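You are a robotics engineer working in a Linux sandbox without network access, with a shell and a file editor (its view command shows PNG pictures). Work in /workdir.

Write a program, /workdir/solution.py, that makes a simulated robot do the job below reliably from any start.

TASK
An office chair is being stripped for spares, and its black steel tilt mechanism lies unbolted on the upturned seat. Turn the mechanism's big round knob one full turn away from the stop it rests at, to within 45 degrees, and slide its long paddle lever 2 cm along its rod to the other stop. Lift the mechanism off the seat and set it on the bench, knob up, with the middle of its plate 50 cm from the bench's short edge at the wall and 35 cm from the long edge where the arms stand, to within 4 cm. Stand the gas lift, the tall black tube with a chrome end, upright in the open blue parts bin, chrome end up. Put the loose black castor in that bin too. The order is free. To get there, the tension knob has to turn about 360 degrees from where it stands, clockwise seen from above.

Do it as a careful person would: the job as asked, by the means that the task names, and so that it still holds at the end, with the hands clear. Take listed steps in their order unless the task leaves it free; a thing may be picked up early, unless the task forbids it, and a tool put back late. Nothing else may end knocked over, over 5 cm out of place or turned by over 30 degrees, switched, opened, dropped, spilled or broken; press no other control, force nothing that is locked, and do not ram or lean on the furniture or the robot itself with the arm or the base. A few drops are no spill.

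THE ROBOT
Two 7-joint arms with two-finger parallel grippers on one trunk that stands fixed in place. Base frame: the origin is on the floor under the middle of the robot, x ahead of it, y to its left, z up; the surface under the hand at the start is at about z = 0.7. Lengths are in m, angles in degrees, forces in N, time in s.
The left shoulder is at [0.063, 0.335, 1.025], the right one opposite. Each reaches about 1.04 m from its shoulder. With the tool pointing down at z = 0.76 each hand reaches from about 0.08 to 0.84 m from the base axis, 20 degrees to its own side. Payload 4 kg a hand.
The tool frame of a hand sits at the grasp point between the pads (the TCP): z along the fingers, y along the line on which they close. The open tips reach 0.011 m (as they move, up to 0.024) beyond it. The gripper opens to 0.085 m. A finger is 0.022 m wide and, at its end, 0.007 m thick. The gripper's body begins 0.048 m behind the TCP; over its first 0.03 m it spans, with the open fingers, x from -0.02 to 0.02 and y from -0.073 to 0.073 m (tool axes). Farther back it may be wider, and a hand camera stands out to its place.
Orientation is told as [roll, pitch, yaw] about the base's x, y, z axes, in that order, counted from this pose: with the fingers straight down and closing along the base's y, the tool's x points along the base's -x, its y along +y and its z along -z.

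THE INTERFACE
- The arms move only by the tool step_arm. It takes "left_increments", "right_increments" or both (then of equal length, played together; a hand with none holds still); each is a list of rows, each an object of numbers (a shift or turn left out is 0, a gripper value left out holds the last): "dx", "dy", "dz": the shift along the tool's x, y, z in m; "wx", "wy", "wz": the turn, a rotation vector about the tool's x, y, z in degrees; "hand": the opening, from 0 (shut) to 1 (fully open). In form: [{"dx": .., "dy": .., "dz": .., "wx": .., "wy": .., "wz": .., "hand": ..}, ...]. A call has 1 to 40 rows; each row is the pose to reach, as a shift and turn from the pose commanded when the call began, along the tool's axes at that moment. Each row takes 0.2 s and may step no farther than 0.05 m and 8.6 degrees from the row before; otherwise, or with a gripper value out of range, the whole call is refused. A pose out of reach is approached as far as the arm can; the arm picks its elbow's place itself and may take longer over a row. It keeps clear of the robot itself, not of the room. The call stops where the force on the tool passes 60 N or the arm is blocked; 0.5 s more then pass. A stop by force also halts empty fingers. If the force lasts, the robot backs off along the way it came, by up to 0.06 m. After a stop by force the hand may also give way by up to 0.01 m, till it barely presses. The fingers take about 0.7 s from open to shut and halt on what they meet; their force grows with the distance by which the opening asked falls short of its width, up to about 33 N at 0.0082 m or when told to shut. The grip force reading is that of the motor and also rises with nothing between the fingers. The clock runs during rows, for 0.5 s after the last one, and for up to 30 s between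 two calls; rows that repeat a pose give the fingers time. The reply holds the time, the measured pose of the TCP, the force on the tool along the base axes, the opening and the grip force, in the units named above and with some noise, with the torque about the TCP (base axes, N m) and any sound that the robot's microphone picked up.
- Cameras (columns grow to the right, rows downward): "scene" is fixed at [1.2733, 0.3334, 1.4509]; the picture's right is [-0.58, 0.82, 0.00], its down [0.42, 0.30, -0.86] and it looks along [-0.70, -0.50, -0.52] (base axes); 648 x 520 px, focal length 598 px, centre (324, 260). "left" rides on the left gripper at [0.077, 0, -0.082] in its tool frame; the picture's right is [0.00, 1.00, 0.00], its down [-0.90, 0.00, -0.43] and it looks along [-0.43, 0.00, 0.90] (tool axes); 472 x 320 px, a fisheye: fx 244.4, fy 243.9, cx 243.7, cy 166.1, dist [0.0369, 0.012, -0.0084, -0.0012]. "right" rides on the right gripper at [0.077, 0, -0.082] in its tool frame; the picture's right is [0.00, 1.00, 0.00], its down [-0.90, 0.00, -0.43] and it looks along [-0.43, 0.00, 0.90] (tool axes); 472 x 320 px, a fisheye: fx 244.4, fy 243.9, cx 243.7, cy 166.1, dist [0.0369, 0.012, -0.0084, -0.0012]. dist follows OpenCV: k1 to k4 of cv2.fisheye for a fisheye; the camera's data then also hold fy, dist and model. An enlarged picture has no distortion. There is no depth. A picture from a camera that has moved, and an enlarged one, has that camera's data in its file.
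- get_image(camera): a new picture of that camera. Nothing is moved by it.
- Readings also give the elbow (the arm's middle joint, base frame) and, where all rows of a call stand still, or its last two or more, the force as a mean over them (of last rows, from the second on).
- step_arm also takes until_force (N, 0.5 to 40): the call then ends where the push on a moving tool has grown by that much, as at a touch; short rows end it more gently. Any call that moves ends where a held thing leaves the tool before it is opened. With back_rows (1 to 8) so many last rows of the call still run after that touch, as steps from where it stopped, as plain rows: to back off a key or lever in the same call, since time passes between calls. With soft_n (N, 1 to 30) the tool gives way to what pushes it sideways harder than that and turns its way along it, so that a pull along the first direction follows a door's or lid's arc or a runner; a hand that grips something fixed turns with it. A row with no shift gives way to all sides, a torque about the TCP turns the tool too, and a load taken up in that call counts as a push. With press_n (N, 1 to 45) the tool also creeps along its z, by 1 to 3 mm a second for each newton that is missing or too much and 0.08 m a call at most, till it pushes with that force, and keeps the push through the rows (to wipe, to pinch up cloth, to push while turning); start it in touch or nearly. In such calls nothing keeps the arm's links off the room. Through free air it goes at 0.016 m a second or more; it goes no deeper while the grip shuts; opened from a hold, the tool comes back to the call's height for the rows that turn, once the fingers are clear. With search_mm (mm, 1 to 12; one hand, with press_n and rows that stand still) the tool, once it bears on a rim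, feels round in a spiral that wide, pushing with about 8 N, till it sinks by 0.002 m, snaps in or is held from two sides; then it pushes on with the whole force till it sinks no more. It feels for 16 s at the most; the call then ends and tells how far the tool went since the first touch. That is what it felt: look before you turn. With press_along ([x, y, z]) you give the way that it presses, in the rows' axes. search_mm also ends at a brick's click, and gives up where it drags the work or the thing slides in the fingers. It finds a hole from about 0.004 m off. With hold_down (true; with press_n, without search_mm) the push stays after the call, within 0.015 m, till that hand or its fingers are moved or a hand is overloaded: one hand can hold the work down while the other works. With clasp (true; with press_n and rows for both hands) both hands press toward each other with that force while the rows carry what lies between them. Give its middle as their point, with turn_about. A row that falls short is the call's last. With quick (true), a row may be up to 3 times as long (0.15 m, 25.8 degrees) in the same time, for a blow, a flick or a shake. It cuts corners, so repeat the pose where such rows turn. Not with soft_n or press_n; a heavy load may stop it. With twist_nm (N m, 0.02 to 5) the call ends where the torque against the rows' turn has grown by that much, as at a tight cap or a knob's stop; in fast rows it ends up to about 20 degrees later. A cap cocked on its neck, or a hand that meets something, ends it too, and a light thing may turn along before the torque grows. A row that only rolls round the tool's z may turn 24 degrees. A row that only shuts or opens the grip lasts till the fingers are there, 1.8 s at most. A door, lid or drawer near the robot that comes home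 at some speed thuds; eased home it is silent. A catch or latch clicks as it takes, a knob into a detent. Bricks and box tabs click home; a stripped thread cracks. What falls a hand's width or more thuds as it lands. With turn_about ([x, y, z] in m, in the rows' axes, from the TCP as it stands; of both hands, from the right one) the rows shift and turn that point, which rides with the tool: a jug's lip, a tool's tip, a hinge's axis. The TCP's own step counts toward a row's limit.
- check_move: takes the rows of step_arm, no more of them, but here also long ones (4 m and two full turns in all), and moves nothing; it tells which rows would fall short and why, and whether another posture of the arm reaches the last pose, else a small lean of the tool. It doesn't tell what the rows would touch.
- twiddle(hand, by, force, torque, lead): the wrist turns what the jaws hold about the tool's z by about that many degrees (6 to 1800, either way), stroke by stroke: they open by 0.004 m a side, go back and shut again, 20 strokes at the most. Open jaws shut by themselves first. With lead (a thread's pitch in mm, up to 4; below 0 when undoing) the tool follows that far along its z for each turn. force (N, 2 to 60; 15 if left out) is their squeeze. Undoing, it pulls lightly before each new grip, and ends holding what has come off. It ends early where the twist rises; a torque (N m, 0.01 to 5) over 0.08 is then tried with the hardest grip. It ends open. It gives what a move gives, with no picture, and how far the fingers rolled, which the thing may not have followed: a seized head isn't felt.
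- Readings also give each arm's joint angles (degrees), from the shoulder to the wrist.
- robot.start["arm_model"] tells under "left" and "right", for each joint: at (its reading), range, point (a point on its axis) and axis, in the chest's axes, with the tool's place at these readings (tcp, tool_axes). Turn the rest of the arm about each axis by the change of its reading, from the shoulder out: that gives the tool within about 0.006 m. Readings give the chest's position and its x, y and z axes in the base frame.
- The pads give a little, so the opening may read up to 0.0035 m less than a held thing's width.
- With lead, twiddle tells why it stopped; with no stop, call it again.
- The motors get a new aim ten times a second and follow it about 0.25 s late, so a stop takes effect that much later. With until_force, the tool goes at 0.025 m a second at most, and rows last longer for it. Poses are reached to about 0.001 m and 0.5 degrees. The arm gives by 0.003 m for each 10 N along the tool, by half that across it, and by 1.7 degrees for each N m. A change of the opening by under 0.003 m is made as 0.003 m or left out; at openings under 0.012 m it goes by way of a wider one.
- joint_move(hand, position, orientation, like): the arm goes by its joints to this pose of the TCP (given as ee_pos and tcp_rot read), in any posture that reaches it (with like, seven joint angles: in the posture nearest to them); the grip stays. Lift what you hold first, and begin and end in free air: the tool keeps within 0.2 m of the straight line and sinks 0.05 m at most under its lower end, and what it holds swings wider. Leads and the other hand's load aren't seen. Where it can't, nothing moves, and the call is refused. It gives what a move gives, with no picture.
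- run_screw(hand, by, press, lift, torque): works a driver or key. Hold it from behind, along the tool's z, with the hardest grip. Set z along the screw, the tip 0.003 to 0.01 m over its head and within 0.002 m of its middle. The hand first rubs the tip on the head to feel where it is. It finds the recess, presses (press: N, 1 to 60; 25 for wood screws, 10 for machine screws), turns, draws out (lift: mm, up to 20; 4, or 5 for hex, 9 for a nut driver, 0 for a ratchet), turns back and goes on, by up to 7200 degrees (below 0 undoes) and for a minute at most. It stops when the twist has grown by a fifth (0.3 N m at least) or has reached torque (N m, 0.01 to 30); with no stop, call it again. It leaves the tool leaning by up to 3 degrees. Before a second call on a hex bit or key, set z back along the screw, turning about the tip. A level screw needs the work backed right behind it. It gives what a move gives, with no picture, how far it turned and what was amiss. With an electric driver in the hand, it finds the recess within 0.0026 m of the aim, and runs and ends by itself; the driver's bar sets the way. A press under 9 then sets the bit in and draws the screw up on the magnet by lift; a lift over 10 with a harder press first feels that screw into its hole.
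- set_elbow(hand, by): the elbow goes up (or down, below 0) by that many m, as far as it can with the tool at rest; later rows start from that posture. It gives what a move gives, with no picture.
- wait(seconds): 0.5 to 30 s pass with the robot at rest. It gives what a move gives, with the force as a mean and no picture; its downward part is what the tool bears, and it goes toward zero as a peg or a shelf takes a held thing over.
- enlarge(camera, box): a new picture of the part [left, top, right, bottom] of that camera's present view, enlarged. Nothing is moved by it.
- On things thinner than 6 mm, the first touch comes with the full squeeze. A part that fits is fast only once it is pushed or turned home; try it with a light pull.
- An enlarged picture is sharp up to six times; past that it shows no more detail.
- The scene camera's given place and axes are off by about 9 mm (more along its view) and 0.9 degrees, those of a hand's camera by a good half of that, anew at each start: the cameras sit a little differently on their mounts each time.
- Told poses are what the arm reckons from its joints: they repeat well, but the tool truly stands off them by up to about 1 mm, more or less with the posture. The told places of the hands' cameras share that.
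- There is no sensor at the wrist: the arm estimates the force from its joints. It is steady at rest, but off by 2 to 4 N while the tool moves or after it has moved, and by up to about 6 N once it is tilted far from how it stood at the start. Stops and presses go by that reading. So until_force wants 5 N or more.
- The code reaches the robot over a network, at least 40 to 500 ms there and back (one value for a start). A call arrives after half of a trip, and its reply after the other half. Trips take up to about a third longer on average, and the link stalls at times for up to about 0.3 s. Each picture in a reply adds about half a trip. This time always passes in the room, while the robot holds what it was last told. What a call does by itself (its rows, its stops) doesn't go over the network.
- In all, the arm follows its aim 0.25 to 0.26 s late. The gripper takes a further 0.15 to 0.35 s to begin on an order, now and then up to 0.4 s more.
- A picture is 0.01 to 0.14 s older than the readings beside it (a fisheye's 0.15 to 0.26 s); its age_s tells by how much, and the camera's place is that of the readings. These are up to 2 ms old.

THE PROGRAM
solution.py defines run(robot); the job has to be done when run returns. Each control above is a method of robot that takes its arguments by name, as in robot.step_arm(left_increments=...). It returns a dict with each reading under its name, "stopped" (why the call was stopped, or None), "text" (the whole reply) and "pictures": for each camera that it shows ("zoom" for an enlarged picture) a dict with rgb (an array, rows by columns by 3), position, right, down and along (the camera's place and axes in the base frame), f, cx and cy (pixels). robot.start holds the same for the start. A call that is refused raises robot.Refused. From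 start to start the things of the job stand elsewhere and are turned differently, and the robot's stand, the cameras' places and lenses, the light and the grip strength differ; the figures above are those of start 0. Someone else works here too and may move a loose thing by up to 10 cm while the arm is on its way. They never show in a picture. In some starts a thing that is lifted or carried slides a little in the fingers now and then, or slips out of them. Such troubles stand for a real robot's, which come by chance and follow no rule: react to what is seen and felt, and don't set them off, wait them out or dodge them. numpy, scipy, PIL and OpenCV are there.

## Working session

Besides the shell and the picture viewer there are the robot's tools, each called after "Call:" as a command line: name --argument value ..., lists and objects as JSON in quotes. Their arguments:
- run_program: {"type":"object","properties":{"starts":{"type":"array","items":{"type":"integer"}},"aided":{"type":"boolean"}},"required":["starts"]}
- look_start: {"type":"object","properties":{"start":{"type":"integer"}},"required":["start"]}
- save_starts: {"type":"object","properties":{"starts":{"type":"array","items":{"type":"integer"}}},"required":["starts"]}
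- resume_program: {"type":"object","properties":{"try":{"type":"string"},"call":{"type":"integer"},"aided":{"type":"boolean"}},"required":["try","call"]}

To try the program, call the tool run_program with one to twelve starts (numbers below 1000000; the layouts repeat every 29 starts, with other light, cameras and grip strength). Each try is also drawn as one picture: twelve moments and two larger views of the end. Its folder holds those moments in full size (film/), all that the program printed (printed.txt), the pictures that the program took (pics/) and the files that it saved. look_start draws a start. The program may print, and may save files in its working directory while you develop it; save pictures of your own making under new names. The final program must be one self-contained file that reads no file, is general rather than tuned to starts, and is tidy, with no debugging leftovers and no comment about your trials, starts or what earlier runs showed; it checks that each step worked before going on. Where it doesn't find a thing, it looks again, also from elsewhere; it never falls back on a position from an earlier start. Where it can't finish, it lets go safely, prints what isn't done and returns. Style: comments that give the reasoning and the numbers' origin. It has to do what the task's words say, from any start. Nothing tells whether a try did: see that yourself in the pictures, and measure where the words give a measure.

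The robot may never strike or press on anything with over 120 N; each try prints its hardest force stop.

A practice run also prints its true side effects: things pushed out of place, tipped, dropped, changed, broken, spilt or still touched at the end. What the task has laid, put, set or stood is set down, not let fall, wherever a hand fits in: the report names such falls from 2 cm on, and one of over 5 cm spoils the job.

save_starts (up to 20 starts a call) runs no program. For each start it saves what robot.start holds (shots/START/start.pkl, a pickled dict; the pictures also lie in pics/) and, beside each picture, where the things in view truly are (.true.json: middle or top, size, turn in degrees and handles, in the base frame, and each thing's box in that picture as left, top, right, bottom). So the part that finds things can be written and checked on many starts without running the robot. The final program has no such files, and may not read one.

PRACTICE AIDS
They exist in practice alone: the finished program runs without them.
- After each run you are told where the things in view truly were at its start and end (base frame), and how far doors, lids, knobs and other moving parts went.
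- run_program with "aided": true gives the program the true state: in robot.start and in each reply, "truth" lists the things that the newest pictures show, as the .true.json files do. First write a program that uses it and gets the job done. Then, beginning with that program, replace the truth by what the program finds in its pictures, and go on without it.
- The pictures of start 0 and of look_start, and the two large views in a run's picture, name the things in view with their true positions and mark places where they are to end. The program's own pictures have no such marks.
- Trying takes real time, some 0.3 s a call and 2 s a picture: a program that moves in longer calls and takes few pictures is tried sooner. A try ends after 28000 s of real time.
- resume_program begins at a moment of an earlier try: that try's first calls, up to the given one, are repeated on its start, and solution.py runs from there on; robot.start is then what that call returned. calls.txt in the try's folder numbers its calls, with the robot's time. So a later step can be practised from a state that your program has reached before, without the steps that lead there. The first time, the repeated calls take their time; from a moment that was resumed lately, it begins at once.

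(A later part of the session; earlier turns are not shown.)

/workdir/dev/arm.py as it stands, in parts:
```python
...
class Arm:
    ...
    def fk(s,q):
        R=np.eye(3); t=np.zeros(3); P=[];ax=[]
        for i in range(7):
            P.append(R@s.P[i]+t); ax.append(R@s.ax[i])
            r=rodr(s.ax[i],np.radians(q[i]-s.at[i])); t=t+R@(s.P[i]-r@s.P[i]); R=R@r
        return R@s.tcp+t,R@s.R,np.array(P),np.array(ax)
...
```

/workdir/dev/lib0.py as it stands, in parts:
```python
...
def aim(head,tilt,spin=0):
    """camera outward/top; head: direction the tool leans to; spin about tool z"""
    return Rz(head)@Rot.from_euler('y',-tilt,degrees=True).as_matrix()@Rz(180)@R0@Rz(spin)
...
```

```bash
cd /workdir; cut -c1-330 runs/*6_start15/printed.txt
```

```text
jm t 10.0 right [0.6202, -0.1773, 1.1505] [0.2, 44.9, -179.6] F [-1.2, 0.6, -2.6] T [-0.04, -0.44, -0.13] w 0.0851 0.0 q [49.9, 9.6, 31.3, 94.4, 16.3, 35.8, -30.1] stop None
move t 12.1 right [0.7723, -0.2138, 1.0111] [-0.5, 50.1, 179.2] F [-2.8, -1.7, -0.8] T [0.11, -0.41, 0.22] w 0.0851 0.0 q [26.8, 33.0, 20.5, 91.1, 0.5, 8.4, -15.4] stop None
elbow t 17.1 right [0.772, -0.214, 1.0108] [-0.5, 50.1, 179.3] F [-0.9, -0.6, -0.2] T [0.13, -0.11, 0.08] w 0.0851 0.0 q [55.6, 60.7, 89.2, 92.4, -96.7, 50.0, 49.5] stop None
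[0.279, -0.0308, 1.225]
move t 19.6 right [0.7725, -0.2138, 0.8627] [0.2, 50.0, -179.7] F [-3.0, -0.1, -0.2] T [-0.08, -0.31, 0.06] w 0.0593 0.2 q [53.8, 74.5, 80.4, 99.3, -121.3, 47.1, 65.4] stop None
[0.3089, -0.0078, 1.1309]
elbow t 21.1 right [0.7723, -0.2134, 0.8626] [0.2, 50.0, -179.7] F [-0.3, 1.1, -0.4] T [-0.09, -0.1, -0.04] w 0.0593 0.0 q [54.9, 81.6, 89.1, 99.3, -122.6, 55.0, 58.5] stop None
[0.31, 0.0051, 1.08]
move t 24.3 right [0.8175, -0.2151, 0.8221] [0.1, 50.0, -179.8] F [-2.3, 2.8, -0.5] T [-0.33, -0.28, -0.32] w 0.0593 0.0 q [50.0, 86.1, 86.4, 90.0, -125.1, 51.1, 55.3] stop None
[0.3389, -0.016, 1.047]
grip t 26.6 right [0.8172, -0.2168, 0.8226] [0.3, 50.0, -179.8] F [-2.3, 0.1, 0.8] T [-0.31, -0.11, -0.16] w 0.0361 39.7 q [49.9, 86.1, 86.4, 90.0, -125.0, 51.0, 55.2] stop None
    gripped {'tilt mechanism': ([0.824, -0.177, 0.792], -90.0, 1, None), 'tension knob': ([0.824, -0.122, 0.823], None, None, 0.0), 'tilt lock lever': ([0.626, -0.212, 0.776], None, None, 0.0)} [  0.     22.096 -10.966   0.843   1.474   1.324  -0.   ]
wait t 28.5 right [0.8172, -0.2168, 0.8226] [0.3, 50.0, -179.8] F [-2.4, 0.1, 0.6] T [-0.25, -0.03, -0.38] w 0.0361 39.5 q [49.9, 86.1, 86.4, 90.0, -125.0, 51.0, 55.2] stop None
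move t 30.0 right [0.8165, -0.2163, 0.8234] [0.9, 49.4, -179.7] F [-2.8, -4.1, -11.3] T [-0.43, -0.36, -0.11] w 0.0361 40.0 q [50.1, 85.6, 86.4, 89.6, -123.2, 50.6, 54.2] stop None
wait t 32.0 right [0.8166, -0.2162, 0.8234] [0.9, 49.4, -179.6] F [-2.9, -4.1, -11.1] T [-0.43, -0.36, -0.11] w 0.0361 39.5 q [50.1, 85.6, 86.4, 89.6, -123.2, 50.6, 54.2] stop None
    0.01 {'tilt mechanism': ([0.824, -0.177, 0.793], -91.0, 2, None), 'tension knob': ([0.824, -0.121, 0.823], None, None, -0.0), 'tilt lock lever': ([0.625, -0.211, 0.777], None, None, 0.0)} [  0.     28.937 -16.843   1.507   3.164   3.036  -0.   ]
move t 34.1 right [0.8192, -0.211, 0.8502] [-0.4, 50.7, 179.9] F [-1.4, -0.5, -16.2] T [-0.63, -0.54, -0.03] w 0.0361 40.2 q [50.4, 83.2, 87.2, 89.9, -122.4, 51.1, 54.4] stop None
wait t 36.0 right [0.819, -0.2103, 0.8504] [-0.8, 50.6, 179.5] F [-1.2, -1.9, -15.8] T [-0.53, -0.51, 0.17] w 0.0361 40.2 q [50.3, 83.1, 87.1, 89.9, -122.5, 51.3, 54.4] stop None
    0.02 {'tilt mechanism': ([0.826, -0.17, 0.82], -90.0, 3, None), 'tension knob': ([0.825, -0.115, 0.851], None, None, -0.0), 'tilt lock lever': ([0.628, -0.205, 0.799], None, None, 0.0)} [  0.     31.657 -19.105   2.525   4.045   3.612  -0.   ]
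move t 38.5 right [0.8189, -0.2141, 0.8643] [-0.2, 49.9, -180.0] F [0.0, 0.5, -14.5] T [-0.65, -0.17, -0.13] w 0.0361 40.2 q [50.0, 82.4, 89.2, 89.3, -119.8, 53.3, 52.4] stop None
wait t 40.4 right [0.8187, -0.2141, 0.8645] [-0.3, 49.9, 180.0] F [0.1, 0.2, -14.0] T [-0.63, -0.1, -0.09] w 0.0361 39.0 q [50.0, 82.4, 89.2, 89.3, -119.8, 53.3, 52.4] stop None
    0.04 {'tilt mechanism': ([0.826, -0.174, 0.834], -90.0, 2, None), 'tension knob': ([0.825, -0.119, 0.865], None, None, -0.0), 'tilt lock lever': ([0.627, -0.209, 0.815], None, None, 0.0)} [  0.     30.634 -18.173   2.48    3.71    3.527  -0.   ]
move t 42.0 right [0.8189, -0.2136, 0.8851] [0.2, 50.2, -179.9] F [-0.6, 1.8, -1.7] T [-0.16, -0.3, -0.23] w 0.0 32.2 q [50.2, 80.6, 90.1, 88.9, -117.3, 53.3, 51.2] stop stopped in row 5 (right hand): the held thing left the tool; the commanded pose is now the measured one
wait t 44.1 right [0.819, -0.2137, 0.8851] [0.2, 50.0, -179.9] F [-1.5, 0.5, -0.6] T [-0.01, -0.25, -0.07] w 0.0 32.6 q [50.2, 80.4, 90.1, 88.7, -116.9, 53.3, 51.0] stop None
    0.06 {'tilt mechanism': ([0.829, -0.18, 0.791], -91.0, 1, None), 'tension knob': ([0.83, -0.124, 0.821], None, None, 0.0), 'tilt lock lever': ([0.629, -0.212, 0.78], None, None, 0.0004)} [  0.     22.873 -11.577   1.954   1.65    1.669  -0.   ]
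wait t 56.2 right [0.819, -0.2137, 0.8851] [0.2, 50.0, -179.9] F [-1.6, 0.5, -0.6] T [-0.02, -0.26, -0.08] w 0.0 32.4 q [50.2, 80.4, 90.1, 88.7, -116.9, 53.3, 51.0] stop None
    10s {'tilt mechanism': ([0.829, -0.18, 0.791], -91.0, 1, None), 'tension knob': ([0.83, -0.124, 0.821], None, None, 0.0), 'tilt lock lever': ([0.629, -0.212, 0.78], None, None, 0.0004)} [  0.     22.873 -11.577   1.954   1.65    1.669  -0.   ]
move t 60.4 right [0.8187, -0.2138, 0.841] [-0.7, 51.6, 179.2] F [-6.7, -0.7, 21.2] T [0.2, -0.03, -0.06] w 0.0 32.1 q [50.5, 85.4, 87.6, 90.7, -125.8, 51.4, 55.0] stop None
    down {'tilt mechanism': ([0.829, -0.18, 0.791], -91.0, 1, None), 'tension knob': ([0.83, -0.124, 0.821], None, None, 0.0), 'tilt lock lever': ([0.629, -0.212, 0.78], None, None, 0.0004)} [ 0.    10.303 -0.854 -0.001 -1.67  -1.458 -0.   ]
grip t 63.1 right [0.8191, -0.2094, 0.8398] [-1.1, 51.6, 179.2] F [-1.8, 1.0, -0.8] T [0.42, -0.15, 0.26] w 0.0604 0.1 q [50.7, 85.3, 87.3, 90.7, -126.0, 51.2, 55.2] stop None
    open {'tilt mechanism': ([0.823, -0.178, 0.791], -93.0, 1, None), 'tension knob': ([0.826, -0.123, 0.821], None, None, 0.0), 'tilt lock lever': ([0.622, -0.203, 0.78], None, None, 0.0004)} [  0.     22.92  -11.807   1.051   1.786   1.532  -0.   ]
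move t 65.2 right [0.7566, -0.2189, 0.8567] [1.2, 48.5, -179.2] F [0.1, 1.6, -0.8] T [-0.18, -0.13, -0.21] w 0.0593 0.0 q [55.7, 81.6, 89.4, 101.6, -121.4, 56.2, 59.1] stop None
```

```bash
cd /workdir; cat > /tmp/a.py <<'E'
import sys; sys.path.insert(0,'/workdir/dev')
from arm import *
np.set_printoptions(precision=3,suppress=True,linewidth=200)
st=pickle.load(open('/workdir/shots/0/start.pkl','rb')); A=Arm(st,'right')
S=np.array([0.063,-0.335,1.025]); L1,L2,L3=0.4208,0.3143,0.3095
def cap(g,R,com,sw):
    W=g-R[:,2]*L3; d=W-S; D=np.linalg.norm(d)
    if D>L1+L2-0.002: return None
    n=d/D; a=(L1**2-L2**2+D*D)/(2*D); r=np.sqrt(L1**2-a*a)
    up=np.array([0,0,1.])-n[2]*n; up/=np.linalg.norm(up); left=np.cross(up,n)
    E=S+a*n+r*(np.cos(np.radians(sw))*up+np.sin(np.radians(sw))*left)
    u=(E-S)*[1,1,0]; u/=np.linalg.norm(u)
    f=lambda a,b,k:a+(b-a)*k
    M=[(1.1636,f(S,E,.237)),(1.1636,f(S,E,.78)),(.93,f(E,W,.24)),(.678,f(E,W,.865)),(.678,W+R[:,2]*.045),(.5,W+R[:,2]*.136),(1.1,W+R[:,2]*.212)]
    t=sum(9.81*m*(c-S)@u for m,c in M)
    return (36.2-t)/((com-S)@u),E,W
for s in [(0.924,-0.214),(0.924,-0.264),(0.874,-0.164),(0.824,-0.164)]:
  g=np.array([*s,0.815]); com=g+[-0.015,0.042,0]
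  print(s)
  for side in (1,-1):
    for tilt in [45,55,65,75,80,85,90]:
      line=''
      for head in ([-30,-20,-10,0,10,20] if side>0 else [0,10,20,30,40,50]):
        o=[(c[0],sw,c[1]) for sw in range(0,150,5) for c in [cap(g,aim(head,tilt),com,sw*side)] if c]
        if o:
            b=max(o,key=lambda x:x[0]); line+=f' h{head}:{b[0]:.1f}({b[1]},z{b[2][2]:.2f})'
      print(side,tilt,line)
E
time python3 /tmp/a.py
```

```text
(0.924, -0.214)
1 45  h-30:7.4(90,z1.03) h-20:9.0(90,z1.03) h-10:9.8(90,z1.03) h0:10.0(90,z1.03) h10:9.6(90,z1.03) h20:8.9(90,z1.03)
1 55  h-30:9.5(95,z0.99) h-20:11.3(95,z0.99) h-10:12.2(95,z0.99) h0:12.2(95,z0.99) h10:11.6(95,z0.99) h20:10.6(95,z0.99)
1 65  h-30:11.1(100,z0.95) h-20:13.3(100,z0.95) h-10:14.3(100,z0.94) h0:14.2(100,z0.94) h10:13.3(100,z0.94) h20:11.9(105,z0.92)
1 75  h-30:12.2(100,z0.92) h-20:14.7(105,z0.90) h-10:15.8(105,z0.89) h0:15.6(105,z0.89) h10:14.5(110,z0.87) h20:12.9(110,z0.87)
1 80  h-30:12.5(105,z0.90) h-20:15.1(105,z0.89) h-10:16.3(105,z0.88) h0:16.2(110,z0.86) h10:15.0(110,z0.86) h20:13.3(115,z0.84)
1 85  h-30:12.5(105,z0.88) h-20:15.3(105,z0.87) h-10:16.7(110,z0.85) h0:16.5(110,z0.84) h10:15.3(115,z0.83) h20:13.5(115,z0.83)
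1 90  h-30:12.3(105,z0.87) h-20:15.2(110,z0.85) h-10:16.7(110,z0.84) h0:16.6(115,z0.82) h10:15.4(115,z0.81) h20:13.7(120,z0.80)
-1 45  h0:9.6(90,z1.03) h10:10.3(90,z1.03) h20:10.5(90,z1.03) h30:10.1(90,z1.03) h40:8.9(90,z1.03) h50:6.9(90,z1.03)
-1 55  h0:11.5(95,z0.99) h10:12.6(95,z0.99) h20:13.1(95,z0.99) h30:12.8(95,z0.99) h40:11.4(95,z0.99) h50:9.0(95,z1.00)
-1 65  h0:13.1(100,z0.94) h10:14.6(100,z0.94) h20:15.4(100,z0.94) h30:15.1(100,z0.94) h40:13.5(100,z0.95) h50:10.6(95,z0.97)
-1 75  h0:14.3(110,z0.87) h10:16.1(105,z0.89) h20:17.1(105,z0.89) h30:16.9(105,z0.90) h40:15.0(100,z0.92) h50:11.7(100,z0.93)
-1 80  h0:14.8(110,z0.86) h10:16.6(110,z0.86) h20:17.7(110,z0.86) h30:17.5(105,z0.88) h40:15.5(105,z0.89) h50:11.8(100,z0.91)
-1 85  h0:15.0(115,z0.83) h10:17.0(110,z0.84) h20:18.1(110,z0.85) h30:17.7(110,z0.85) h40:15.6(105,z0.88) h50:11.8(105,z0.89)
-1 90  h0:15.2(115,z0.82) h10:17.1(115,z0.81) h20:18.1(110,z0.83) h30:17.7(110,z0.84) h40:15.4(105,z0.86) h50:11.4(105,z0.88)
(0.924, -0.264)
1 45  h-30:8.6(90,z1.03) h-20:9.9(90,z1.03) h-10:10.5(90,z1.03) h0:10.4(90,z1.03) h10:9.9(90,z1.03) h20:9.0(90,z1.03)
1 55  h-30:10.8(95,z0.99) h-20:12.3(95,z0.99) h-10:12.9(95,z0.99) h0:12.6(95,z0.99) h10:11.8(95,z0.99) h20:10.6(95,z0.99)
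1 65  h-30:12.6(100,z0.95) h-20:14.4(100,z0.94) h-10:15.0(100,z0.94) h0:14.5(100,z0.94) h10:13.4(100,z0.94) h20:11.8(105,z0.92)
1 75  h-30:13.9(100,z0.92) h-20:16.0(105,z0.90) h-10:16.6(105,z0.89) h0:16.0(110,z0.87) h10:14.6(110,z0.87) h20:12.8(110,z0.87)
1 80  h-30:14.2(105,z0.89) h-20:16.5(105,z0.88) h-10:17.2(110,z0.86) h0:16.5(110,z0.86) h10:15.0(110,z0.86) h20:13.2(115,z0.84)
1 85  h-30:14.3(105,z0.88) h-20:16.7(110,z0.85) h-10:17.5(110,z0.85) h0:16.9(115,z0.83) h10:15.4(115,z0.83) h20:13.4(115,z0.83)
1 90  h-30:14.2(110,z0.85) h-20:16.7(110,z0.84) h-10:17.6(115,z0.82) h0:17.0(115,z0.81) h10:15.5(115,z0.81) h20:13.5(120,z0.80)
-1 45  h0:10.4(90,z1.03) h10:11.0(90,z1.03) h20:11.0(90,z1.03) h30:10.4(90,z1.03) h40:8.9(90,z1.03) h50:6.6(90,z1.03)
-1 55  h0:12.5(95,z0.99) h10:13.5(95,z0.99) h20:13.8(95,z0.99) h30:13.1(95,z0.99) h40:11.4(95,z0.99) h50:8.6(95,z1.00)
-1 65  h0:14.2(100,z0.94) h10:15.6(100,z0.94) h20:16.1(100,z0.94) h30:15.5(100,z0.94) h40:13.5(95,z0.96) h50:10.2(95,z0.97)
-1 75  h0:15.5(110,z0.87) h10:17.2(105,z0.89) h20:18.0(105,z0.89) h30:17.3(105,z0.90) h40:14.9(100,z0.92) h50:11.0(100,z0.93)
-1 80  h0:16.0(110,z0.86) h10:17.8(110,z0.86) h20:18.6(105,z0.88) h30:17.9(105,z0.88) h40:15.3(105,z0.89) h50:11.1(100,z0.92)
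-1 85  h0:16.4(115,z0.83) h10:18.2(110,z0.84) h20:19.0(110,z0.85) h30:18.1(105,z0.87) h40:15.4(105,z0.88) h50:11.0(105,z0.89)
-1 90  h0:16.5(115,z0.81) h10:18.3(115,z0.81) h20:19.0(110,z0.83) h30:18.0(110,z0.84) h40:15.1(105,z0.87) h50:10.6(105,z0.88)
(0.874, -0.164)
1 45  h-30:10.7(90,z1.03) h-20:12.5(90,z1.03) h-10:13.5(90,z1.03) h0:13.7(90,z1.03) h10:13.3(90,z1.03) h20:12.4(90,z1.03)
1 55  h-30:13.0(95,z0.99) h-20:15.1(95,z0.99) h-10:16.3(95,z0.99) h0:16.3(95,z0.99) h10:15.6(95,z0.99) h20:14.3(95,z0.99)
1 65  h-30:14.8(100,z0.95) h-20:17.5(100,z0.94) h-10:18.8(100,z0.94) h0:18.7(100,z0.94) h10:17.5(105,z0.91) h20:15.9(105,z0.92)
1 75  h-30:16.1(100,z0.92) h-20:19.3(105,z0.90) h-10:20.8(105,z0.89) h0:20.6(110,z0.86) h10:19.2(110,z0.86) h20:17.2(110,z0.86)
1 80  h-30:16.4(105,z0.89) h-20:19.8(105,z0.88) h-10:21.5(110,z0.86) h0:21.4(110,z0.85) h10:19.9(115,z0.83) h20:17.7(115,z0.83)
1 85  h-30:16.5(105,z0.88) h-20:20.1(110,z0.85) h-10:22.0(110,z0.84) h0:21.9(115,z0.82) h10:20.4(115,z0.82) h20:18.1(115,z0.82)
1 90  h-30:16.2(105,z0.86) h-20:20.0(110,z0.84) h-10:22.1(110,z0.83) h0:22.2(115,z0.81) h10:20.7(115,z0.80) h20:18.4(120,z0.79)
-1 45  h0:12.6(90,z1.03) h10:13.8(90,z1.03) h20:14.5(90,z1.03) h30:14.7(90,z1.03) h40:13.9(90,z1.03) h50:12.3(90,z1.03)
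-1 55  h0:14.5(95,z0.99) h10:16.2(95,z0.99) h20:17.4(95,z0.99) h30:17.8(95,z0.99) h40:17.1(95,z0.99) h50:15.1(95,z0.99)
-1 65  h0:16.0(105,z0.92) h10:18.2(100,z0.93) h20:20.0(100,z0.94) h30:20.8(100,z0.94) h40:20.0(100,z0.94) h50:17.6(95,z0.96)
-1 75  h0:17.3(110,z0.86) h10:19.9(110,z0.86) h20:22.1(105,z0.88) h30:23.1(105,z0.89) h40:22.3(105,z0.89) h50:19.3(100,z0.92)
-1 80  h0:17.8(115,z0.83) h10:20.6(110,z0.85) h20:23.0(110,z0.85) h30:24.0(110,z0.85) h40:23.0(105,z0.88) h50:19.8(105,z0.89)
-1 85  h0:18.2(115,z0.82) h10:21.1(115,z0.82) h20:23.5(115,z0.82) h30:24.6(110,z0.84) h40:23.4(110,z0.85) h50:20.0(105,z0.87)
-1 90  h0:18.5(120,z0.79) h10:21.4(115,z0.80) h20:23.9(115,z0.80) h30:24.8(110,z0.83) h40:23.4(110,z0.83) h50:19.7(105,z0.86)
(0.824, -0.164)
1 45  h-30:16.3(90,z1.03) h-20:18.1(90,z1.03) h-10:19.0(90,z1.03) h0:18.9(90,z1.03) h10:18.2(90,z1.03) h20:16.9(90,z1.03)
1 55  h-30:19.2(95,z0.99) h-20:21.5(95,z0.99) h-10:22.4(95,z0.98) h0:22.0(95,z0.98) h10:20.7(95,z0.98) h20:18.9(95,z0.98)
1 65  h-30:21.7(100,z0.94) h-20:24.6(100,z0.94) h-10:25.7(100,z0.93) h0:25.0(105,z0.91) h10:23.1(105,z0.91) h20:20.7(105,z0.91)
1 75  h-30:23.6(105,z0.90) h-20:27.2(105,z0.89) h-10:28.6(105,z0.88) h0:27.7(110,z0.85) h10:25.3(110,z0.85) h20:22.4(115,z0.83)
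1 80  h-30:24.2(105,z0.88) h-20:28.1(105,z0.87) h-10:29.8(110,z0.84) h0:28.9(115,z0.82) h10:26.4(115,z0.82) h20:23.2(115,z0.82)
1 85  h-30:24.4(105,z0.87) h-20:28.7(110,z0.84) h-10:30.6(115,z0.81) h0:29.9(115,z0.81) h10:27.3(120,z0.78) h20:23.9(120,z0.79)
1 90  h-30:24.3(110,z0.84) h-20:28.9(110,z0.83) h-10:31.1(115,z0.80) h0:30.5(120,z0.78) h10:28.0(120,z0.77) h20:24.4(120,z0.77)
-1 45  h0:17.1(90,z1.03) h10:18.9(90,z1.03) h20:20.2(90,z1.03) h30:20.9(90,z1.03) h40:20.6(90,z1.03) h50:19.1(90,z1.03)
-1 55  h0:19.1(95,z0.98) h10:21.4(95,z0.98) h20:23.6(95,z0.98) h30:24.9(95,z0.98) h40:24.8(95,z0.98) h50:23.0(95,z0.99)
-1 65  h0:20.7(105,z0.91) h10:23.8(105,z0.91) h20:26.7(105,z0.91) h30:28.7(100,z0.93) h40:28.9(100,z0.93) h50:26.7(100,z0.94)
-1 75  h0:22.3(115,z0.83) h10:26.0(110,z0.85) h20:29.7(110,z0.85) h30:32.3(110,z0.86) h40:32.5(105,z0.88) h50:29.6(105,z0.89)
-1 80  h0:23.0(115,z0.82) h10:27.1(115,z0.82) h20:31.1(115,z0.82) h30:33.8(110,z0.84) h40:33.9(110,z0.85) h50:30.6(105,z0.88)
-1 85  h0:23.7(120,z0.79) h10:28.0(120,z0.78) h20:32.2(115,z0.80) h30:35.0(115,z0.81) h40:34.8(110,z0.83) h50:31.1(105,z0.86)
-1 90  h0:24.2(120,z0.78) h10:28.7(120,z0.77) h20:33.0(120,z0.77) h30:35.7(115,z0.80) h40:35.1(110,z0.82) h50:31.0(110,z0.83)
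real	0m1.662s
user	0m1.616s
sys	0m0.082s
```

View /workdir/runs/006_start15/film.png

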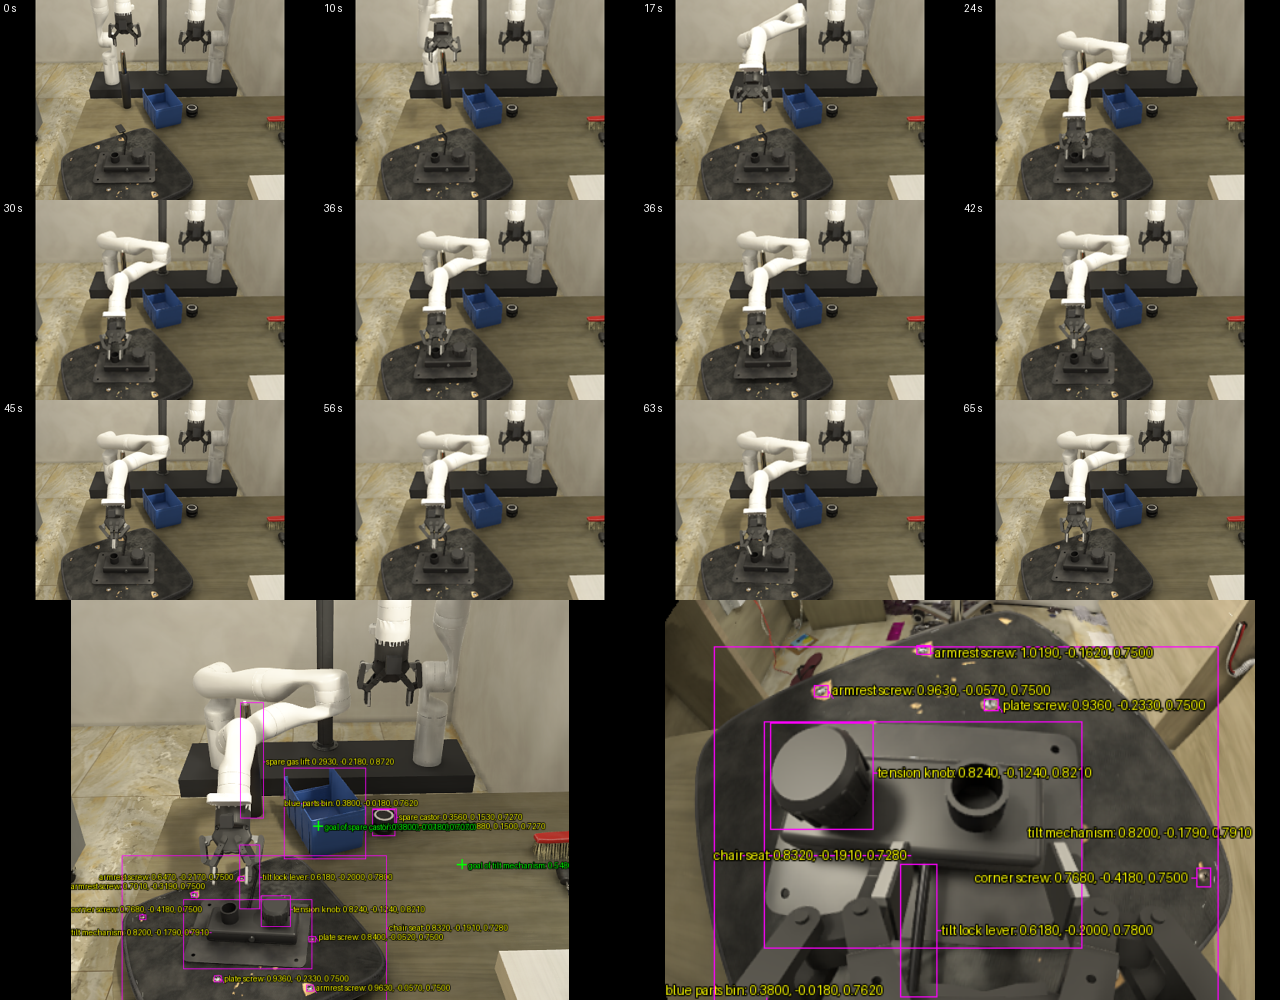

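```bash
cd /workdir
cat > /tmp/a.py <<'E'
import sys; sys.path.insert(0,'/workdir/dev')
from arm import *
np.set_printoptions(precision=4,suppress=True,linewidth=200)
for s in (0,1):
  st=pickle.load(open(f'/workdir/shots/{s}/start.pkl','rb'))
  for h in ('left','right'):
    A=Arm(st,h); p,R,P,ax=A.fk(np.zeros(7)); print(h,p,R,P,ax,sep='\n')
  break
E
python3 /tmp/a.py
```

```text
left
[0.0598 0.3287 2.0692]
[[-1.     -0.0002 -0.0002]
 [ 0.0002 -1.     -0.    ]
 [-0.0002 -0.      1.    ]]
[[0.0601 0.3301 0.8963]
 [0.06   0.3354 1.0247]
 [0.0601 0.3419 1.2351]
 [0.0601 0.3355 1.4454]
 [0.06   0.3291 1.6539]
 [0.06   0.3289 1.7597]
 [0.0599 0.3287 1.9271]]
[[ 0.      0.     -1.    ]
 [ 0.0003  1.      0.    ]
 [-0.      0.      1.    ]
 [ 0.0002  1.      0.    ]
 [-0.0001 -0.      1.    ]
 [ 0.0002  1.      0.0001]
 [-0.0002 -0.      1.    ]]
right
[ 0.0599 -0.3285  2.0692]
[[-1.     -0.0002 -0.0001]
 [ 0.0002 -1.      0.0001]
 [-0.0001  0.0001  1.    ]]
[[ 0.0599 -0.3299  0.8963]
 [ 0.0599 -0.3353  1.0247]
 [ 0.0599 -0.3416  1.235 ]
 [ 0.0599 -0.3353  1.4454]
 [ 0.0599 -0.3289  1.6538]
 [ 0.0599 -0.3287  1.7597]
 [ 0.0599 -0.3285  1.9271]]
[[ 0.      0.      1.    ]
 [ 0.0001  1.      0.    ]
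 [ 0.0001 -0.0001 -1.    ]
 [ 0.0002  1.     -0.0001]
 [ 0.0001 -0.0001 -1.    ]
 [ 0.0001  1.     -0.0001]
 [ 0.0001 -0.0001 -1.    ]]
```

```bash
cd /workdir; cat > dev/lib1.py <<'E'
import numpy as np, cv2, pickle, time
from scipy.spatial.transform import Rotation as Rot
np.set_printoptions(precision=3,suppress=True,linewidth=220)
R0=np.diag([-1.,1.,-1.]); UP=np.array([0,0,1.])
def rot_of(rpy): return Rot.from_euler('xyz',rpy,degrees=True).as_matrix()@R0
def rpy_of(R): return Rot.from_matrix(R@R0.T).as_euler('xyz',degrees=True)
def Rz(a):
    c,s=np.cos(np.radians(a)),np.sin(np.radians(a)); return np.array([[c,-s,0],[s,c,0],[0,0,1.]])
def Ry(a):
    c,s=np.cos(np.radians(a)),np.sin(np.radians(a)); return np.array([[c,0,s],[0,1.,0],[-s,0,c]])
def aim(head,tilt=0,spin=0): return Rz(head)@Ry(-tilt)@Rz(180)@R0@Rz(spin)
def wrap(a): return (np.asarray(a)+180)%360-180
L1,L2,L3=0.4208,0.3143,0.3095
SH={'left':np.array([.06,.33,1.025]),'right':np.array([.06,-.33,1.025])}
SG={'left':np.array([-1,1,1,1,1,1,1]),'right':np.array([1,1,-1,1,-1,1,-1])}
def post(h,p,R,sw,flip=False):
    S=SH[h]; W=p-R[:,2]*L3; d=W-S; D=np.linalg.norm(d)
    if D>L1+L2-0.002: return None
    n=d/D; a=(L1**2-L2**2+D*D)/(2*D); r=np.sqrt(L1**2-a*a)
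    up=UP-n[2]*n; up/=np.linalg.norm(up); left=np.cross(up,n)
    E=S+a*n+r*(np.cos(np.radians(sw))*up+np.sin(np.radians(sw))*left)
    e=(E-S)/L1; a1=np.degrees(np.arctan2(e[1],e[0])); a2=np.degrees(np.arccos(e[2])); A=Rz(a1)@Ry(a2)
    f=A.T@(W-E)/L2; a3=np.degrees(np.arctan2(f[1],f[0])); a4=np.degrees(np.arccos(f[2])); A=A@Rz(a3)@Ry(a4)
    M=A.T@R@Rz(180); a5=np.degrees(np.arctan2(M[1,2],M[0,2])); a6=np.degrees(np.arccos(M[2,2])); a7=np.degrees(np.arctan2(M[2,1],-M[2,0]))
    if flip: a5,a6,a7=a5+180,-a6,a7+180
    return wrap(np.array([a1,a2,a3,a4,a5,a6,a7])*SG[h]),E,W
def j2(h,E,W,R,com,load):
    S=SH[h]; u=(E-S)*[1,1,0]; u/=np.linalg.norm(u); f=lambda a,b,k:a+(b-a)*k
    M=[(1.1636,f(S,E,.237)),(1.1636,f(S,E,.78)),(.93,f(E,W,.24)),(.678,f(E,W,.865)),(.678,W+R[:,2]*.045),(.5,W+R[:,2]*.136),(1.1,W+R[:,2]*.212),(load/9.81,com)]
    return sum(9.81*m*(c-S)@u for m,c in M)
class Bot:
    def __init__(s,robot):
        s.r=robot; s.last=robot.start; s.cmd={h:s.pose(h) for h in SH}
    def pose(s,h): return np.array(s.last[h+'_ee_pos']),rot_of(s.last[h+'_tcp_rot'])
    def say(s,h,tag=''):
        L=s.last
        print(tag,L['t'],h[0],L[h+'_ee_pos'],L[h+'_tcp_rot'],'F',L[h+'_contact_force'],'T',L[h+'_wrist_torque'],'w',L[h+'_grip_width'],L[h+'_grasp_force'],'q',[round(x) for x in L[h+'_joint angles']],L['stopped'] or '')
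    def move(s,h,p,R=None,step=0.04,turn=7,hand=None,**kw):
        p0,Rr=s.cmd[h]; p=np.array(p,float)
        if R is None: R=Rr
        d=Rr.T@(p-p0); w=Rot.from_matrix(Rr.T@R).as_rotvec(degrees=True)
        n=max(1,int(np.ceil(max(np.linalg.norm(d)/step,np.linalg.norm(w)/turn))))
        rows=[]
        for k in range(1,min(n,40)+1):
            r=dict(zip(['dx','dy','dz','wx','wy','wz'],map(float,np.r_[d,w]*k/n)))
            if hand is not None: r['hand']=hand
            rows.append(r)
        s.last=s.r.step_arm(**{h+'_increments':rows},**kw); s.say(h,'move')
        f=min(n,40)/n
        s.cmd[h]=s.pose(h) if s.last['stopped'] else (p0+(p-p0)*f,Rr@Rot.from_rotvec(w*f,degrees=True).as_matrix())
        if n>40 and not s.last['stopped']: return s.move(h,p,R,step,turn,hand,**kw)
        return s.last
    def grip(s,h,v):
        s.last=s.r.step_arm(**{h+'_increments':[{'hand':v}]}); s.say(h,'grip'); return s.last
    def wait(s,h,t=1):
        s.last=s.r.wait(seconds=t); s.say(h,'wait')
    def jm(s,h,p,R,like=None):
        kw={} if like is None else {'like':[float(x) for x in like]}
        s.last=s.r.joint_move(hand=h,position=[float(x) for x in p],orientation=[float(x) for x in rpy_of(R)],**kw); s.say(h,'jm')
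        s.cmd[h]=s.pose(h) if s.last['stopped'] else (np.array(p,float),R)
        return s.last
    def js(s,h,p,R,sw):
        p=np.array(p,float); q=post(h,p,R,sw)[0]; print('   want',q.round()); return s.jm(h,p,R,q)
    def keep(s,name,pic): pickle.dump(pic,open(f'{name}.pkl','wb'))
    def img(s,cam,name):
        o=s.r.get_image(camera=cam); s.keep(name,o['pictures'][cam]); s.last=o if 'left_ee_pos' in o else dict(s.last,truth=o.get('truth')); return o
    def zoom(s,cam,box,name):
        o=s.r.enlarge(camera=cam,box=box); s.keep(name,o['pictures']['zoom']); return o
    def truth(s): return {t['name']:t for t in s.last['truth']}
    def tr(s,tag,names=('tilt mechanism','tension knob','tilt lock lever')):
        T=s.truth(); print('     ',tag,[(n[-5:],T[n]['centre'],)+tuple(T[n][k] for k in ('yaw','tilt','now') if k in T[n]) for n in names if n in T])
E
cat > dev/e4.py <<'E'
def run(robot):
    b=Bot(robot); h='right'
    T=b.truth(); m=np.array(T['tilt mechanism']['centre']); k=np.array(T['tension knob']['centre'])
    b.js('left',[0.35,0.5,1.15],aim(30),0)
    R=aim(-8,75)
    g=np.array([k[0]-0.004,m[1]-0.037,0.816])
    pre=g-R[:,2]*0.05+[0,0,0.03]
    b.js(h,[0.62,m[1],1.2],aim(0,45),20)
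    b.js(h,pre+[0,0,0.18],aim(-8,60),70)
    b.grip(h,0.7)
    b.js(h,pre,R,100)
    b.move(h,g,R,step=0.01); print(b.last['right_elbow'])
    b.img(h,'a3'); b.img('scene','s3')
    b.grip(h,0); b.tr('gripped'); b.wait(h)
    for dz in [0.005,0.01,0.02,0.04,0.06,0.08]:
        b.move(h,g+[0,0,dz],R,step=0.004); b.wait(h); b.tr(dz)
        p,Rm=b.pose(h); print('   j2',j2(h,np.array(b.last['right_elbow']),p-Rm[:,2]*L3,Rm,p+[-.015,.042,0],14))
        if b.last['right_grip_width']<0.02: return
    b.img(h,'a4'); b.img('scene','s4')
    d=g-SH[h]; r0=np.hypot(d[0],d[1]); a0=np.degrees(np.arctan2(d[1],d[0]))
    for i in range(1,9):
        f=i/8; a=a0+(48-a0)*f; r=r0+(0.74-r0)*min(1,f*1.5)
        p=SH[h]*[1,1,0]+Rz(a)@[r,0,0]+[0,0,g[2]+0.08]
        R=aim(-8+f*25,75)
        b.js(h,p,R,100*(1-f)**0.7); b.tr(i)
        p,Rm=b.pose(h); print('   j2',j2(h,np.array(b.last['right_elbow']),p-Rm[:,2]*L3,Rm,p+Rz(25*f)@[-.015,.042,0],14))
        if b.last['right_grip_width']<0.02: return
    b.wait(h,5); b.tr('5s'); b.img(h,'a5'); b.img('scene','s5')
    b.move(h,p*[1,1,0]+[0,0,0.785],step=0.015); b.wait(h); b.tr('low')
    b.move(h,p*[1,1,0]+[0,0,0.745],step=0.003,until_force=8); b.wait(h); b.tr('down')
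    b.grip(h,0.7); b.tr('open')
    p,R=b.cmd[h]; b.move(h,p-R[:,2]*0.03+[0,0,0.08]); b.tr('end')
E
cat dev/lib1.py dev/e4.py > solution.py
```

```text
(no output)
```

Call:
run_program --starts '[2]' --aided true

```text
start 2: the program crashed; ended at 61 s after 28 calls; force stops 0; side effects: tilt plate is still touched; picture: runs/007_start2/film.png
truly, at the start (base frame, m): tension knob middle [0.924, -0.122, 0.823], turned to 0.0 degrees (shut 0.0, open 720.0); tilt lock lever middle [0.726, -0.212, 0.776], slid to 0.0 (shut 0.0, open 0.02); tilt mechanism middle [0.924, -0.177, 0.792], turned -90.0 degrees; assembly bench top [0.688, 0.2, 0.7], turned -90.0 degrees; spare gas lift middle [0.574, -0.327, 0.872], turned -57.0 degrees; blue parts bin middle [0.438, -0.141, 0.762], turned -118.0 degrees; spare castor middle [0.456, 0.153, 0.727], turned -90.0 degrees; valve button of the spare gas lift middle [0.574, -0.327, 1.049], slid to -0.0 (shut 0.0, open 0.003)
truly, at the end (base frame, m): tension knob middle [0.757, 0.063, 0.876], turned to 0.0 degrees (shut 0.0, open 720.0); tilt lock lever middle [0.651, -0.103, 0.771], slid to 0.0 (shut 0.0, open 0.02); tilt mechanism middle [0.792, 0.013, 0.86], turned -68.0 degrees; assembly bench top [0.688, 0.2, 0.7], turned -90.0 degrees; spare gas lift middle [0.574, -0.327, 0.872], turned -57.0 degrees; blue parts bin middle [0.438, -0.141, 0.762], turned -118.0 degrees; spare castor middle [0.456, 0.153, 0.727], turned -90.0 degrees; plate screw middle [0.815, -0.119, 0.75], turned -62.0 degrees; plate screw middle [0.94, -0.052, 0.75], turned -62.0 degrees; armrest screw middle [0.747, -0.217, 0.75], turned -62.0 degrees; chair seat middle [0.932, -0.191, 0.728], turned -62.0 degrees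; armrest screw middle [0.801, -0.319, 0.75], turned -62.0 degrees; plate screw middle [0.911, -0.3, 0.75], turned -62.0 degrees; plate screw middle [1.036, -0.233, 0.75], turned -62.0 degrees; spare castor wheel middle [0.488, 0.15, 0.727], turned to 0.0 degrees (shut 0.0, open 360.0); valve button of the spare gas lift middle [0.574, -0.327, 1.049], slid to -0.0 (shut 0.0, open 0.003)
truly, parts that move: tension knob turns from 0 (shut) to 720 (open) degrees: 0 at the start, 0 to 0 on the way, 0 at the end; tilt lock lever slides from 0 (shut) to 20 (open) mm: 0 at the start, 0 to 0.1 on the way, 0 at the end; valve button of the spare gas lift slides from 0 (shut) to 3 (open) mm: -0 at the start, -0 to -0 on the way, -0 at the end; spare castor wheel turns from 0 (shut) to 360 (open) degrees: 0 at the start, 0 to 0 on the way, 0 at the end
] [0.5, 74.8, 172.5] F [-1.9, 1.1, -14.7] T [-0.72, 0.08, -0.34] w 0.0332 38.5 q [48, 96, 93, 77, -146, 26, 52] 
      0.08 [('anism', [0.922, -0.179, 0.861], -78.0, 27), (' knob', [0.897, -0.124, 0.878], 0.0), ('lever', [0.761, -0.267, 0.775], 0.0001)]
   j2 34.782309641731544
   want [  55.   95.   88.   80. -151.   23.   60.]
jm 56.8 r [0.8834, -0.1447, 0.8962] [0.5, 74.5, 175.4] F [-0.4, 1.9, -11.2] T [-0.77, 0.49, -0.43] w 0.0332 39.1 q [57, 94, 89, 81, -146, 24, 56] 
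      1 [('anism', [0.884, -0.109, 0.859], -74.0, 27), (' knob', [0.855, -0.056, 0.876], -0.0), ('lever', [0.729, -0.209, 0.775], -0.0)]
   j2 33.20988074119555
   want [  63.   90.   80.   84. -161.   20.   77.]
jm 58.5 r [0.8409, -0.0816, 0.8969] [0.4, 74.8, 178.5] F [-1.7, -1.5, -13.8] T [-0.56, -0.23, 0.04] w 0.0332 38.1 q [64, 89, 83, 86, -155, 21, 70] 
      2 [('anism', [0.84, -0.046, 0.86], -71.0, 28), (' knob', [0.808, 0.006, 0.875], -0.0), ('lever', [0.693, -0.155, 0.772], 0.0)]
   j2 31.666332714237
   want [  69.   84.   72.   89. -178.   18.  100.]
jm 60.6 r [0.7941, -0.0226, 0.8968] [0.3, 74.9, -178.5] F [-0.8, -2.4, -13.4] T [-0.52, -0.02, 0.11] w 0.0332 38.5 q [71, 84, 76, 90, -169, 18, 90] 
      3 [('anism', [0.791, 0.013, 0.859], -68.0, 29), (' knob', [0.757, 0.063, 0.875], 0.0), ('lever', [0.651, -0.103, 0.771], 0.0)]
   j2 30.46403040605658
   want [ 75.  78.  64.  93. 160.  19. 129.]
Traceback (most recent call last):
  File "solution.py", line 96, in run
    b.js(h,p,R,100*(1-f)**0.7); b.tr(i)
    ~~~~^^^^^^^^^^^^^^^^^^^^^^
  File "solution.py", line 63, in js
    p=np.array(p,float); q=post(h,p,R,sw)[0]; print('   want',q.round()); return s.jm(h,p,R,q)
                                                                                 ~~~~^^^^^^^^^
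  File "solution.py", line 59, in jm
    s.last=s.r.joint_move(hand=h,position=[float(x) for x in p],orientation=[float(x) for x in rpy_of(R)],**kw); s.say(h,'jm')
           ~~~~~~~~~~~~~~^^^^^^^^^^^^^^^^^^^^^^^^^^^^^^^^^^^^^^^^^^^^^^^^^^^^^^^^^^^^^^^^^^^^^^^^^^^^^^^^^^^^^^
Refused: it found no way there; nothing moved
```

```bash
cd /workdir; cut -c1-250 $(ls -d runs/* | tail -1)/printed.txt | head -n -8
```

```text
   want [-30.   3.  -0.  84.   0.  93.   0.]
jm 7.9 l [0.3496, 0.5002, 1.1496] [0.0, -0.1, -150.1] F [-0.2, -1.0, 1.3] T [0.15, -0.14, -0.12] w 0.0852 0.1 q [-20, 3, 11, 85, 0, 93, 1] 
   want [ 74.  15.  65.  86.  -5.  43. -13.]
jm 16.4 r [0.6202, -0.1772, 1.1998] [0.1, 45.2, -179.9] F [-1.2, -1.1, 1.4] T [-0.06, 0.21, 0.06] w 0.0852 0.0 q [75, 12, 64, 88, 0, 43, -16] 
   want [ 48.  66.  81.  73. -89.  33.  29.]
jm 21.5 r [0.8723, -0.2071, 1.0393] [0.0, 59.8, 171.8] F [-1.3, 0.0, 0.9] T [-0.15, 0.15, -0.04] w 0.0852 0.1 q [49, 62, 78, 74, -84, 31, 28] 
grip 23.1 r [0.8722, -0.2073, 1.0394] [0.0, 59.8, 171.9] F [-1.4, -0.2, 0.8] T [-0.15, 0.12, -0.03] w 0.0592 0.0 q [49, 62, 78, 74, -84, 31, 28] 
   want [  53.  103.   93.   85. -156.   28.   56.]
jm 27.6 r [0.8715, -0.2072, 0.8585] [-0.6, 75.0, 171.6] F [-0.7, -2.2, 1.5] T [0.09, 0.41, 0.08] w 0.0592 0.0 q [55, 102, 94, 86, -154, 29, 54] 
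move 29.6 r [0.9199, -0.2144, 0.816] [-0.8, 75.0, 171.4] F [-1.2, 1.4, 1.1] T [-0.17, 0.22, -0.28] w 0.0592 0.0 q [48, 105, 94, 74, -156, 22, 52] 
[0.3401, -0.0392, 0.9068]
grip 32.0 r [0.9196, -0.2152, 0.816] [1.1, 75.1, 172.8] F [-3.3, -0.3, 1.0] T [0.0, 0.3, -0.23] w 0.0352 38.3 q [48, 105, 93, 73, -155, 21, 52] 
      gripped [('anism', [0.924, -0.177, 0.792], -90.0, 1), (' knob', [0.924, -0.122, 0.822], -0.0), ('lever', [0.726, -0.212, 0.776], 0.0)]
wait 33.6 r [0.9197, -0.2152, 0.816] [1.2, 75.1, 172.7] F [-0.9, -1.7, 0.7] T [-0.4, 0.12, -0.65] w 0.0352 38.2 q [48, 105, 93, 73, -155, 21, 52] 
move 34.6 r [0.9197, -0.2152, 0.816] [1.3, 74.9, 172.8] F [-0.4, -1.2, -5.4] T [-0.18, 0.11, -0.68] w 0.0352 37.5 q [48, 105, 93, 73, -154, 21, 52] 
wait 36.3 r [0.92, -0.2151, 0.8161] [1.1, 74.8, 172.7] F [-2.1, -1.9, -7.1] T [-0.36, 0.36, -0.31] w 0.0352 38.0 q [48, 105, 93, 73, -154, 21, 52] 
      0.005 [('anism', [0.925, -0.177, 0.792], -90.0, 2), (' knob', [0.924, -0.121, 0.823], 0.0), ('lever', [0.726, -0.212, 0.776], 0.0)]
   j2 34.74353540516846
move 37.4 r [0.9204, -0.2115, 0.8197] [3.9, 74.9, 176.0] F [0.4, 0.8, -12.5] T [-0.44, 0.14, -0.23] w 0.0352 38.4 q [48, 105, 93, 73, -154, 22, 52] 
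wait 39.0 r [0.9205, -0.2144, 0.8207] [3.6, 75.0, 175.5] F [-0.9, -1.0, -11.9] T [-0.48, 0.19, 0.05] w 0.0352 38.0 q [48, 105, 93, 73, -154, 22, 52] 
      0.01 [('anism', [0.925, -0.176, 0.796], -90.0, 3), (' knob', [0.923, -0.121, 0.825], -0.0), ('lever', [0.727, -0.214, 0.776], 0.0)]
   j2 34.766095481070494
move 40.3 r [0.9205, -0.2151, 0.8299] [4.1, 75.0, 176.0] F [0.2, 1.3, -12.4] T [-0.81, 0.3, -0.51] w 0.0352 37.8 q [48, 104, 93, 74, -153, 22, 53] 
wait 41.9 r [0.92, -0.2145, 0.8306] [4.2, 75.0, 176.1] F [-0.4, -0.2, -12.3] T [-0.68, 0.22, -0.31] w 0.0352 37.5 q [48, 104, 93, 74, -153, 22, 53] 
      0.02 [('anism', [0.925, -0.177, 0.805], -89.0, 7), (' knob', [0.92, -0.121, 0.833], 0.0), ('lever', [0.73, -0.218, 0.77], 0.0)]
   j2 34.754134009171125
move 45.1 r [0.9199, -0.2141, 0.8549] [1.8, 74.7, 173.8] F [-1.5, -1.4, -13.5] T [-0.62, 0.09, 0.09] w 0.0332 38.4 q [48, 100, 93, 75, -150, 24, 52] 
wait 46.7 r [0.9196, -0.2137, 0.8558] [0.9, 74.8, 173.0] F [0.1, -0.3, -10.8] T [-0.59, 0.47, -0.07] w 0.0332 38.4 q [48, 100, 93, 75, -151, 24, 52] 
      0.04 [('anism', [0.918, -0.177, 0.824], -76.0, 16), (' knob', [0.897, -0.123, 0.847], 0.0), ('lever', [0.744, -0.263, 0.767], 0.0)]
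   j2 34.74975387584479
move 48.4 r [0.9198, -0.2136, 0.8753] [0.9, 74.8, 173.0] F [-2.1, -0.9, -12.7] T [-0.7, 0.31, -0.13] w 0.0332 38.3 q [48, 98, 93, 76, -148, 25, 52] 
wait 50.0 r [0.9198, -0.2136, 0.8754] [0.8, 74.8, 172.8] F [-2.3, -1.1, -12.8] T [-0.7, 0.31, -0.09] w 0.0332 38.8 q [48, 98, 93, 76, -148, 25, 52] 
      0.06 [('anism', [0.92, -0.178, 0.841], -77.0, 21), (' knob', [0.897, -0.123, 0.862], -0.0), ('lever', [0.752, -0.264, 0.771], 0.0001)]
   j2 34.804380062513204
move 52.6 r [0.9196, -0.2152, 0.896] [0.4, 74.8, 172.4] F [-1.7, 0.9, -14.4] T [-0.67, 0.08, -0.48] w 0.0332 38.7 q [48, 96, 92, 77, -146, 26, 52] 
wait 54.3 r [0.9196, -0.2148, 0.8962] [0.5, 74.8, 172.5] F [-1.9, 1.1, -14.7] T [-0.72, 0.08, -0.34] w 0.0332 38.5 q [48, 96, 93, 77, -146, 26, 52] 
      0.08 [('anism', [0.922, -0.179, 0.861], -78.0, 27), (' knob', [0.897, -0.124, 0.878], 0.0), ('lever', [0.761, -0.267, 0.775], 0.0001)]
   j2 34.782309641731544
   want [  55.   95.   88.   80. -151.   23.   60.]
jm 56.8 r [0.8834, -0.1447, 0.8962] [0.5, 74.5, 175.4] F [-0.4, 1.9, -11.2] T [-0.77, 0.49, -0.43] w 0.0332 39.1 q [57, 94, 89, 81, -146, 24, 56] 
      1 [('anism', [0.884, -0.109, 0.859], -74.0, 27), (' knob', [0.855, -0.056, 0.876], -0.0), ('lever', [0.729, -0.209, 0.775], -0.0)]
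   j2 33.20988074119555
   want [  63.   90.   80.   84. -161.   20.   77.]
jm 58.5 r [0.8409, -0.0816, 0.8969] [0.4, 74.8, 178.5] F [-1.7, -1.5, -13.8] T [-0.56, -0.23, 0.04] w 0.0332 38.1 q [64, 89, 83, 86, -155, 21, 70] 
      2 [('anism', [0.84, -0.046, 0.86], -71.0, 28), (' knob', [0.808, 0.006, 0.875], -0.0), ('lever', [0.693, -0.155, 0.772], 0.0)]
   j2 31.666332714237
   want [  69.   84.   72.   89. -178.   18.  100.]
jm 60.6 r [0.7941, -0.0226, 0.8968] [0.3, 74.9, -178.5] F [-0.8, -2.4, -13.4] T [-0.52, -0.02, 0.11] w 0.0332 38.5 q [71, 84, 76, 90, -169, 18, 90] 
      3 [('anism', [0.791, 0.013, 0.859], -68.0, 29), (' knob', [0.757, 0.063, 0.875], 0.0), ('lever', [0.651, -0.103, 0.771], 0.0)]
   j2 30.46403040605658
   want [ 75.  78.  64.  93. 160.  19. 129.]
Traceback (most recent call last):
  File "solution.py", line 96, in run
    b.js(h,p,R,100*(1-f)**0.7); b.tr(i)
    ~~~~^^^^^^^^^^^^^^^^^^^^^^
  File "solution.py", line 63, in js
    p=np.array(p,float); q=post(h,p,R,sw)[0]; print('   want',q.round()); return s.jm(h,p,R,q)
                                                                                 ~~~~^^^^^^^^^
  File "solution.py", line 59, in jm
```

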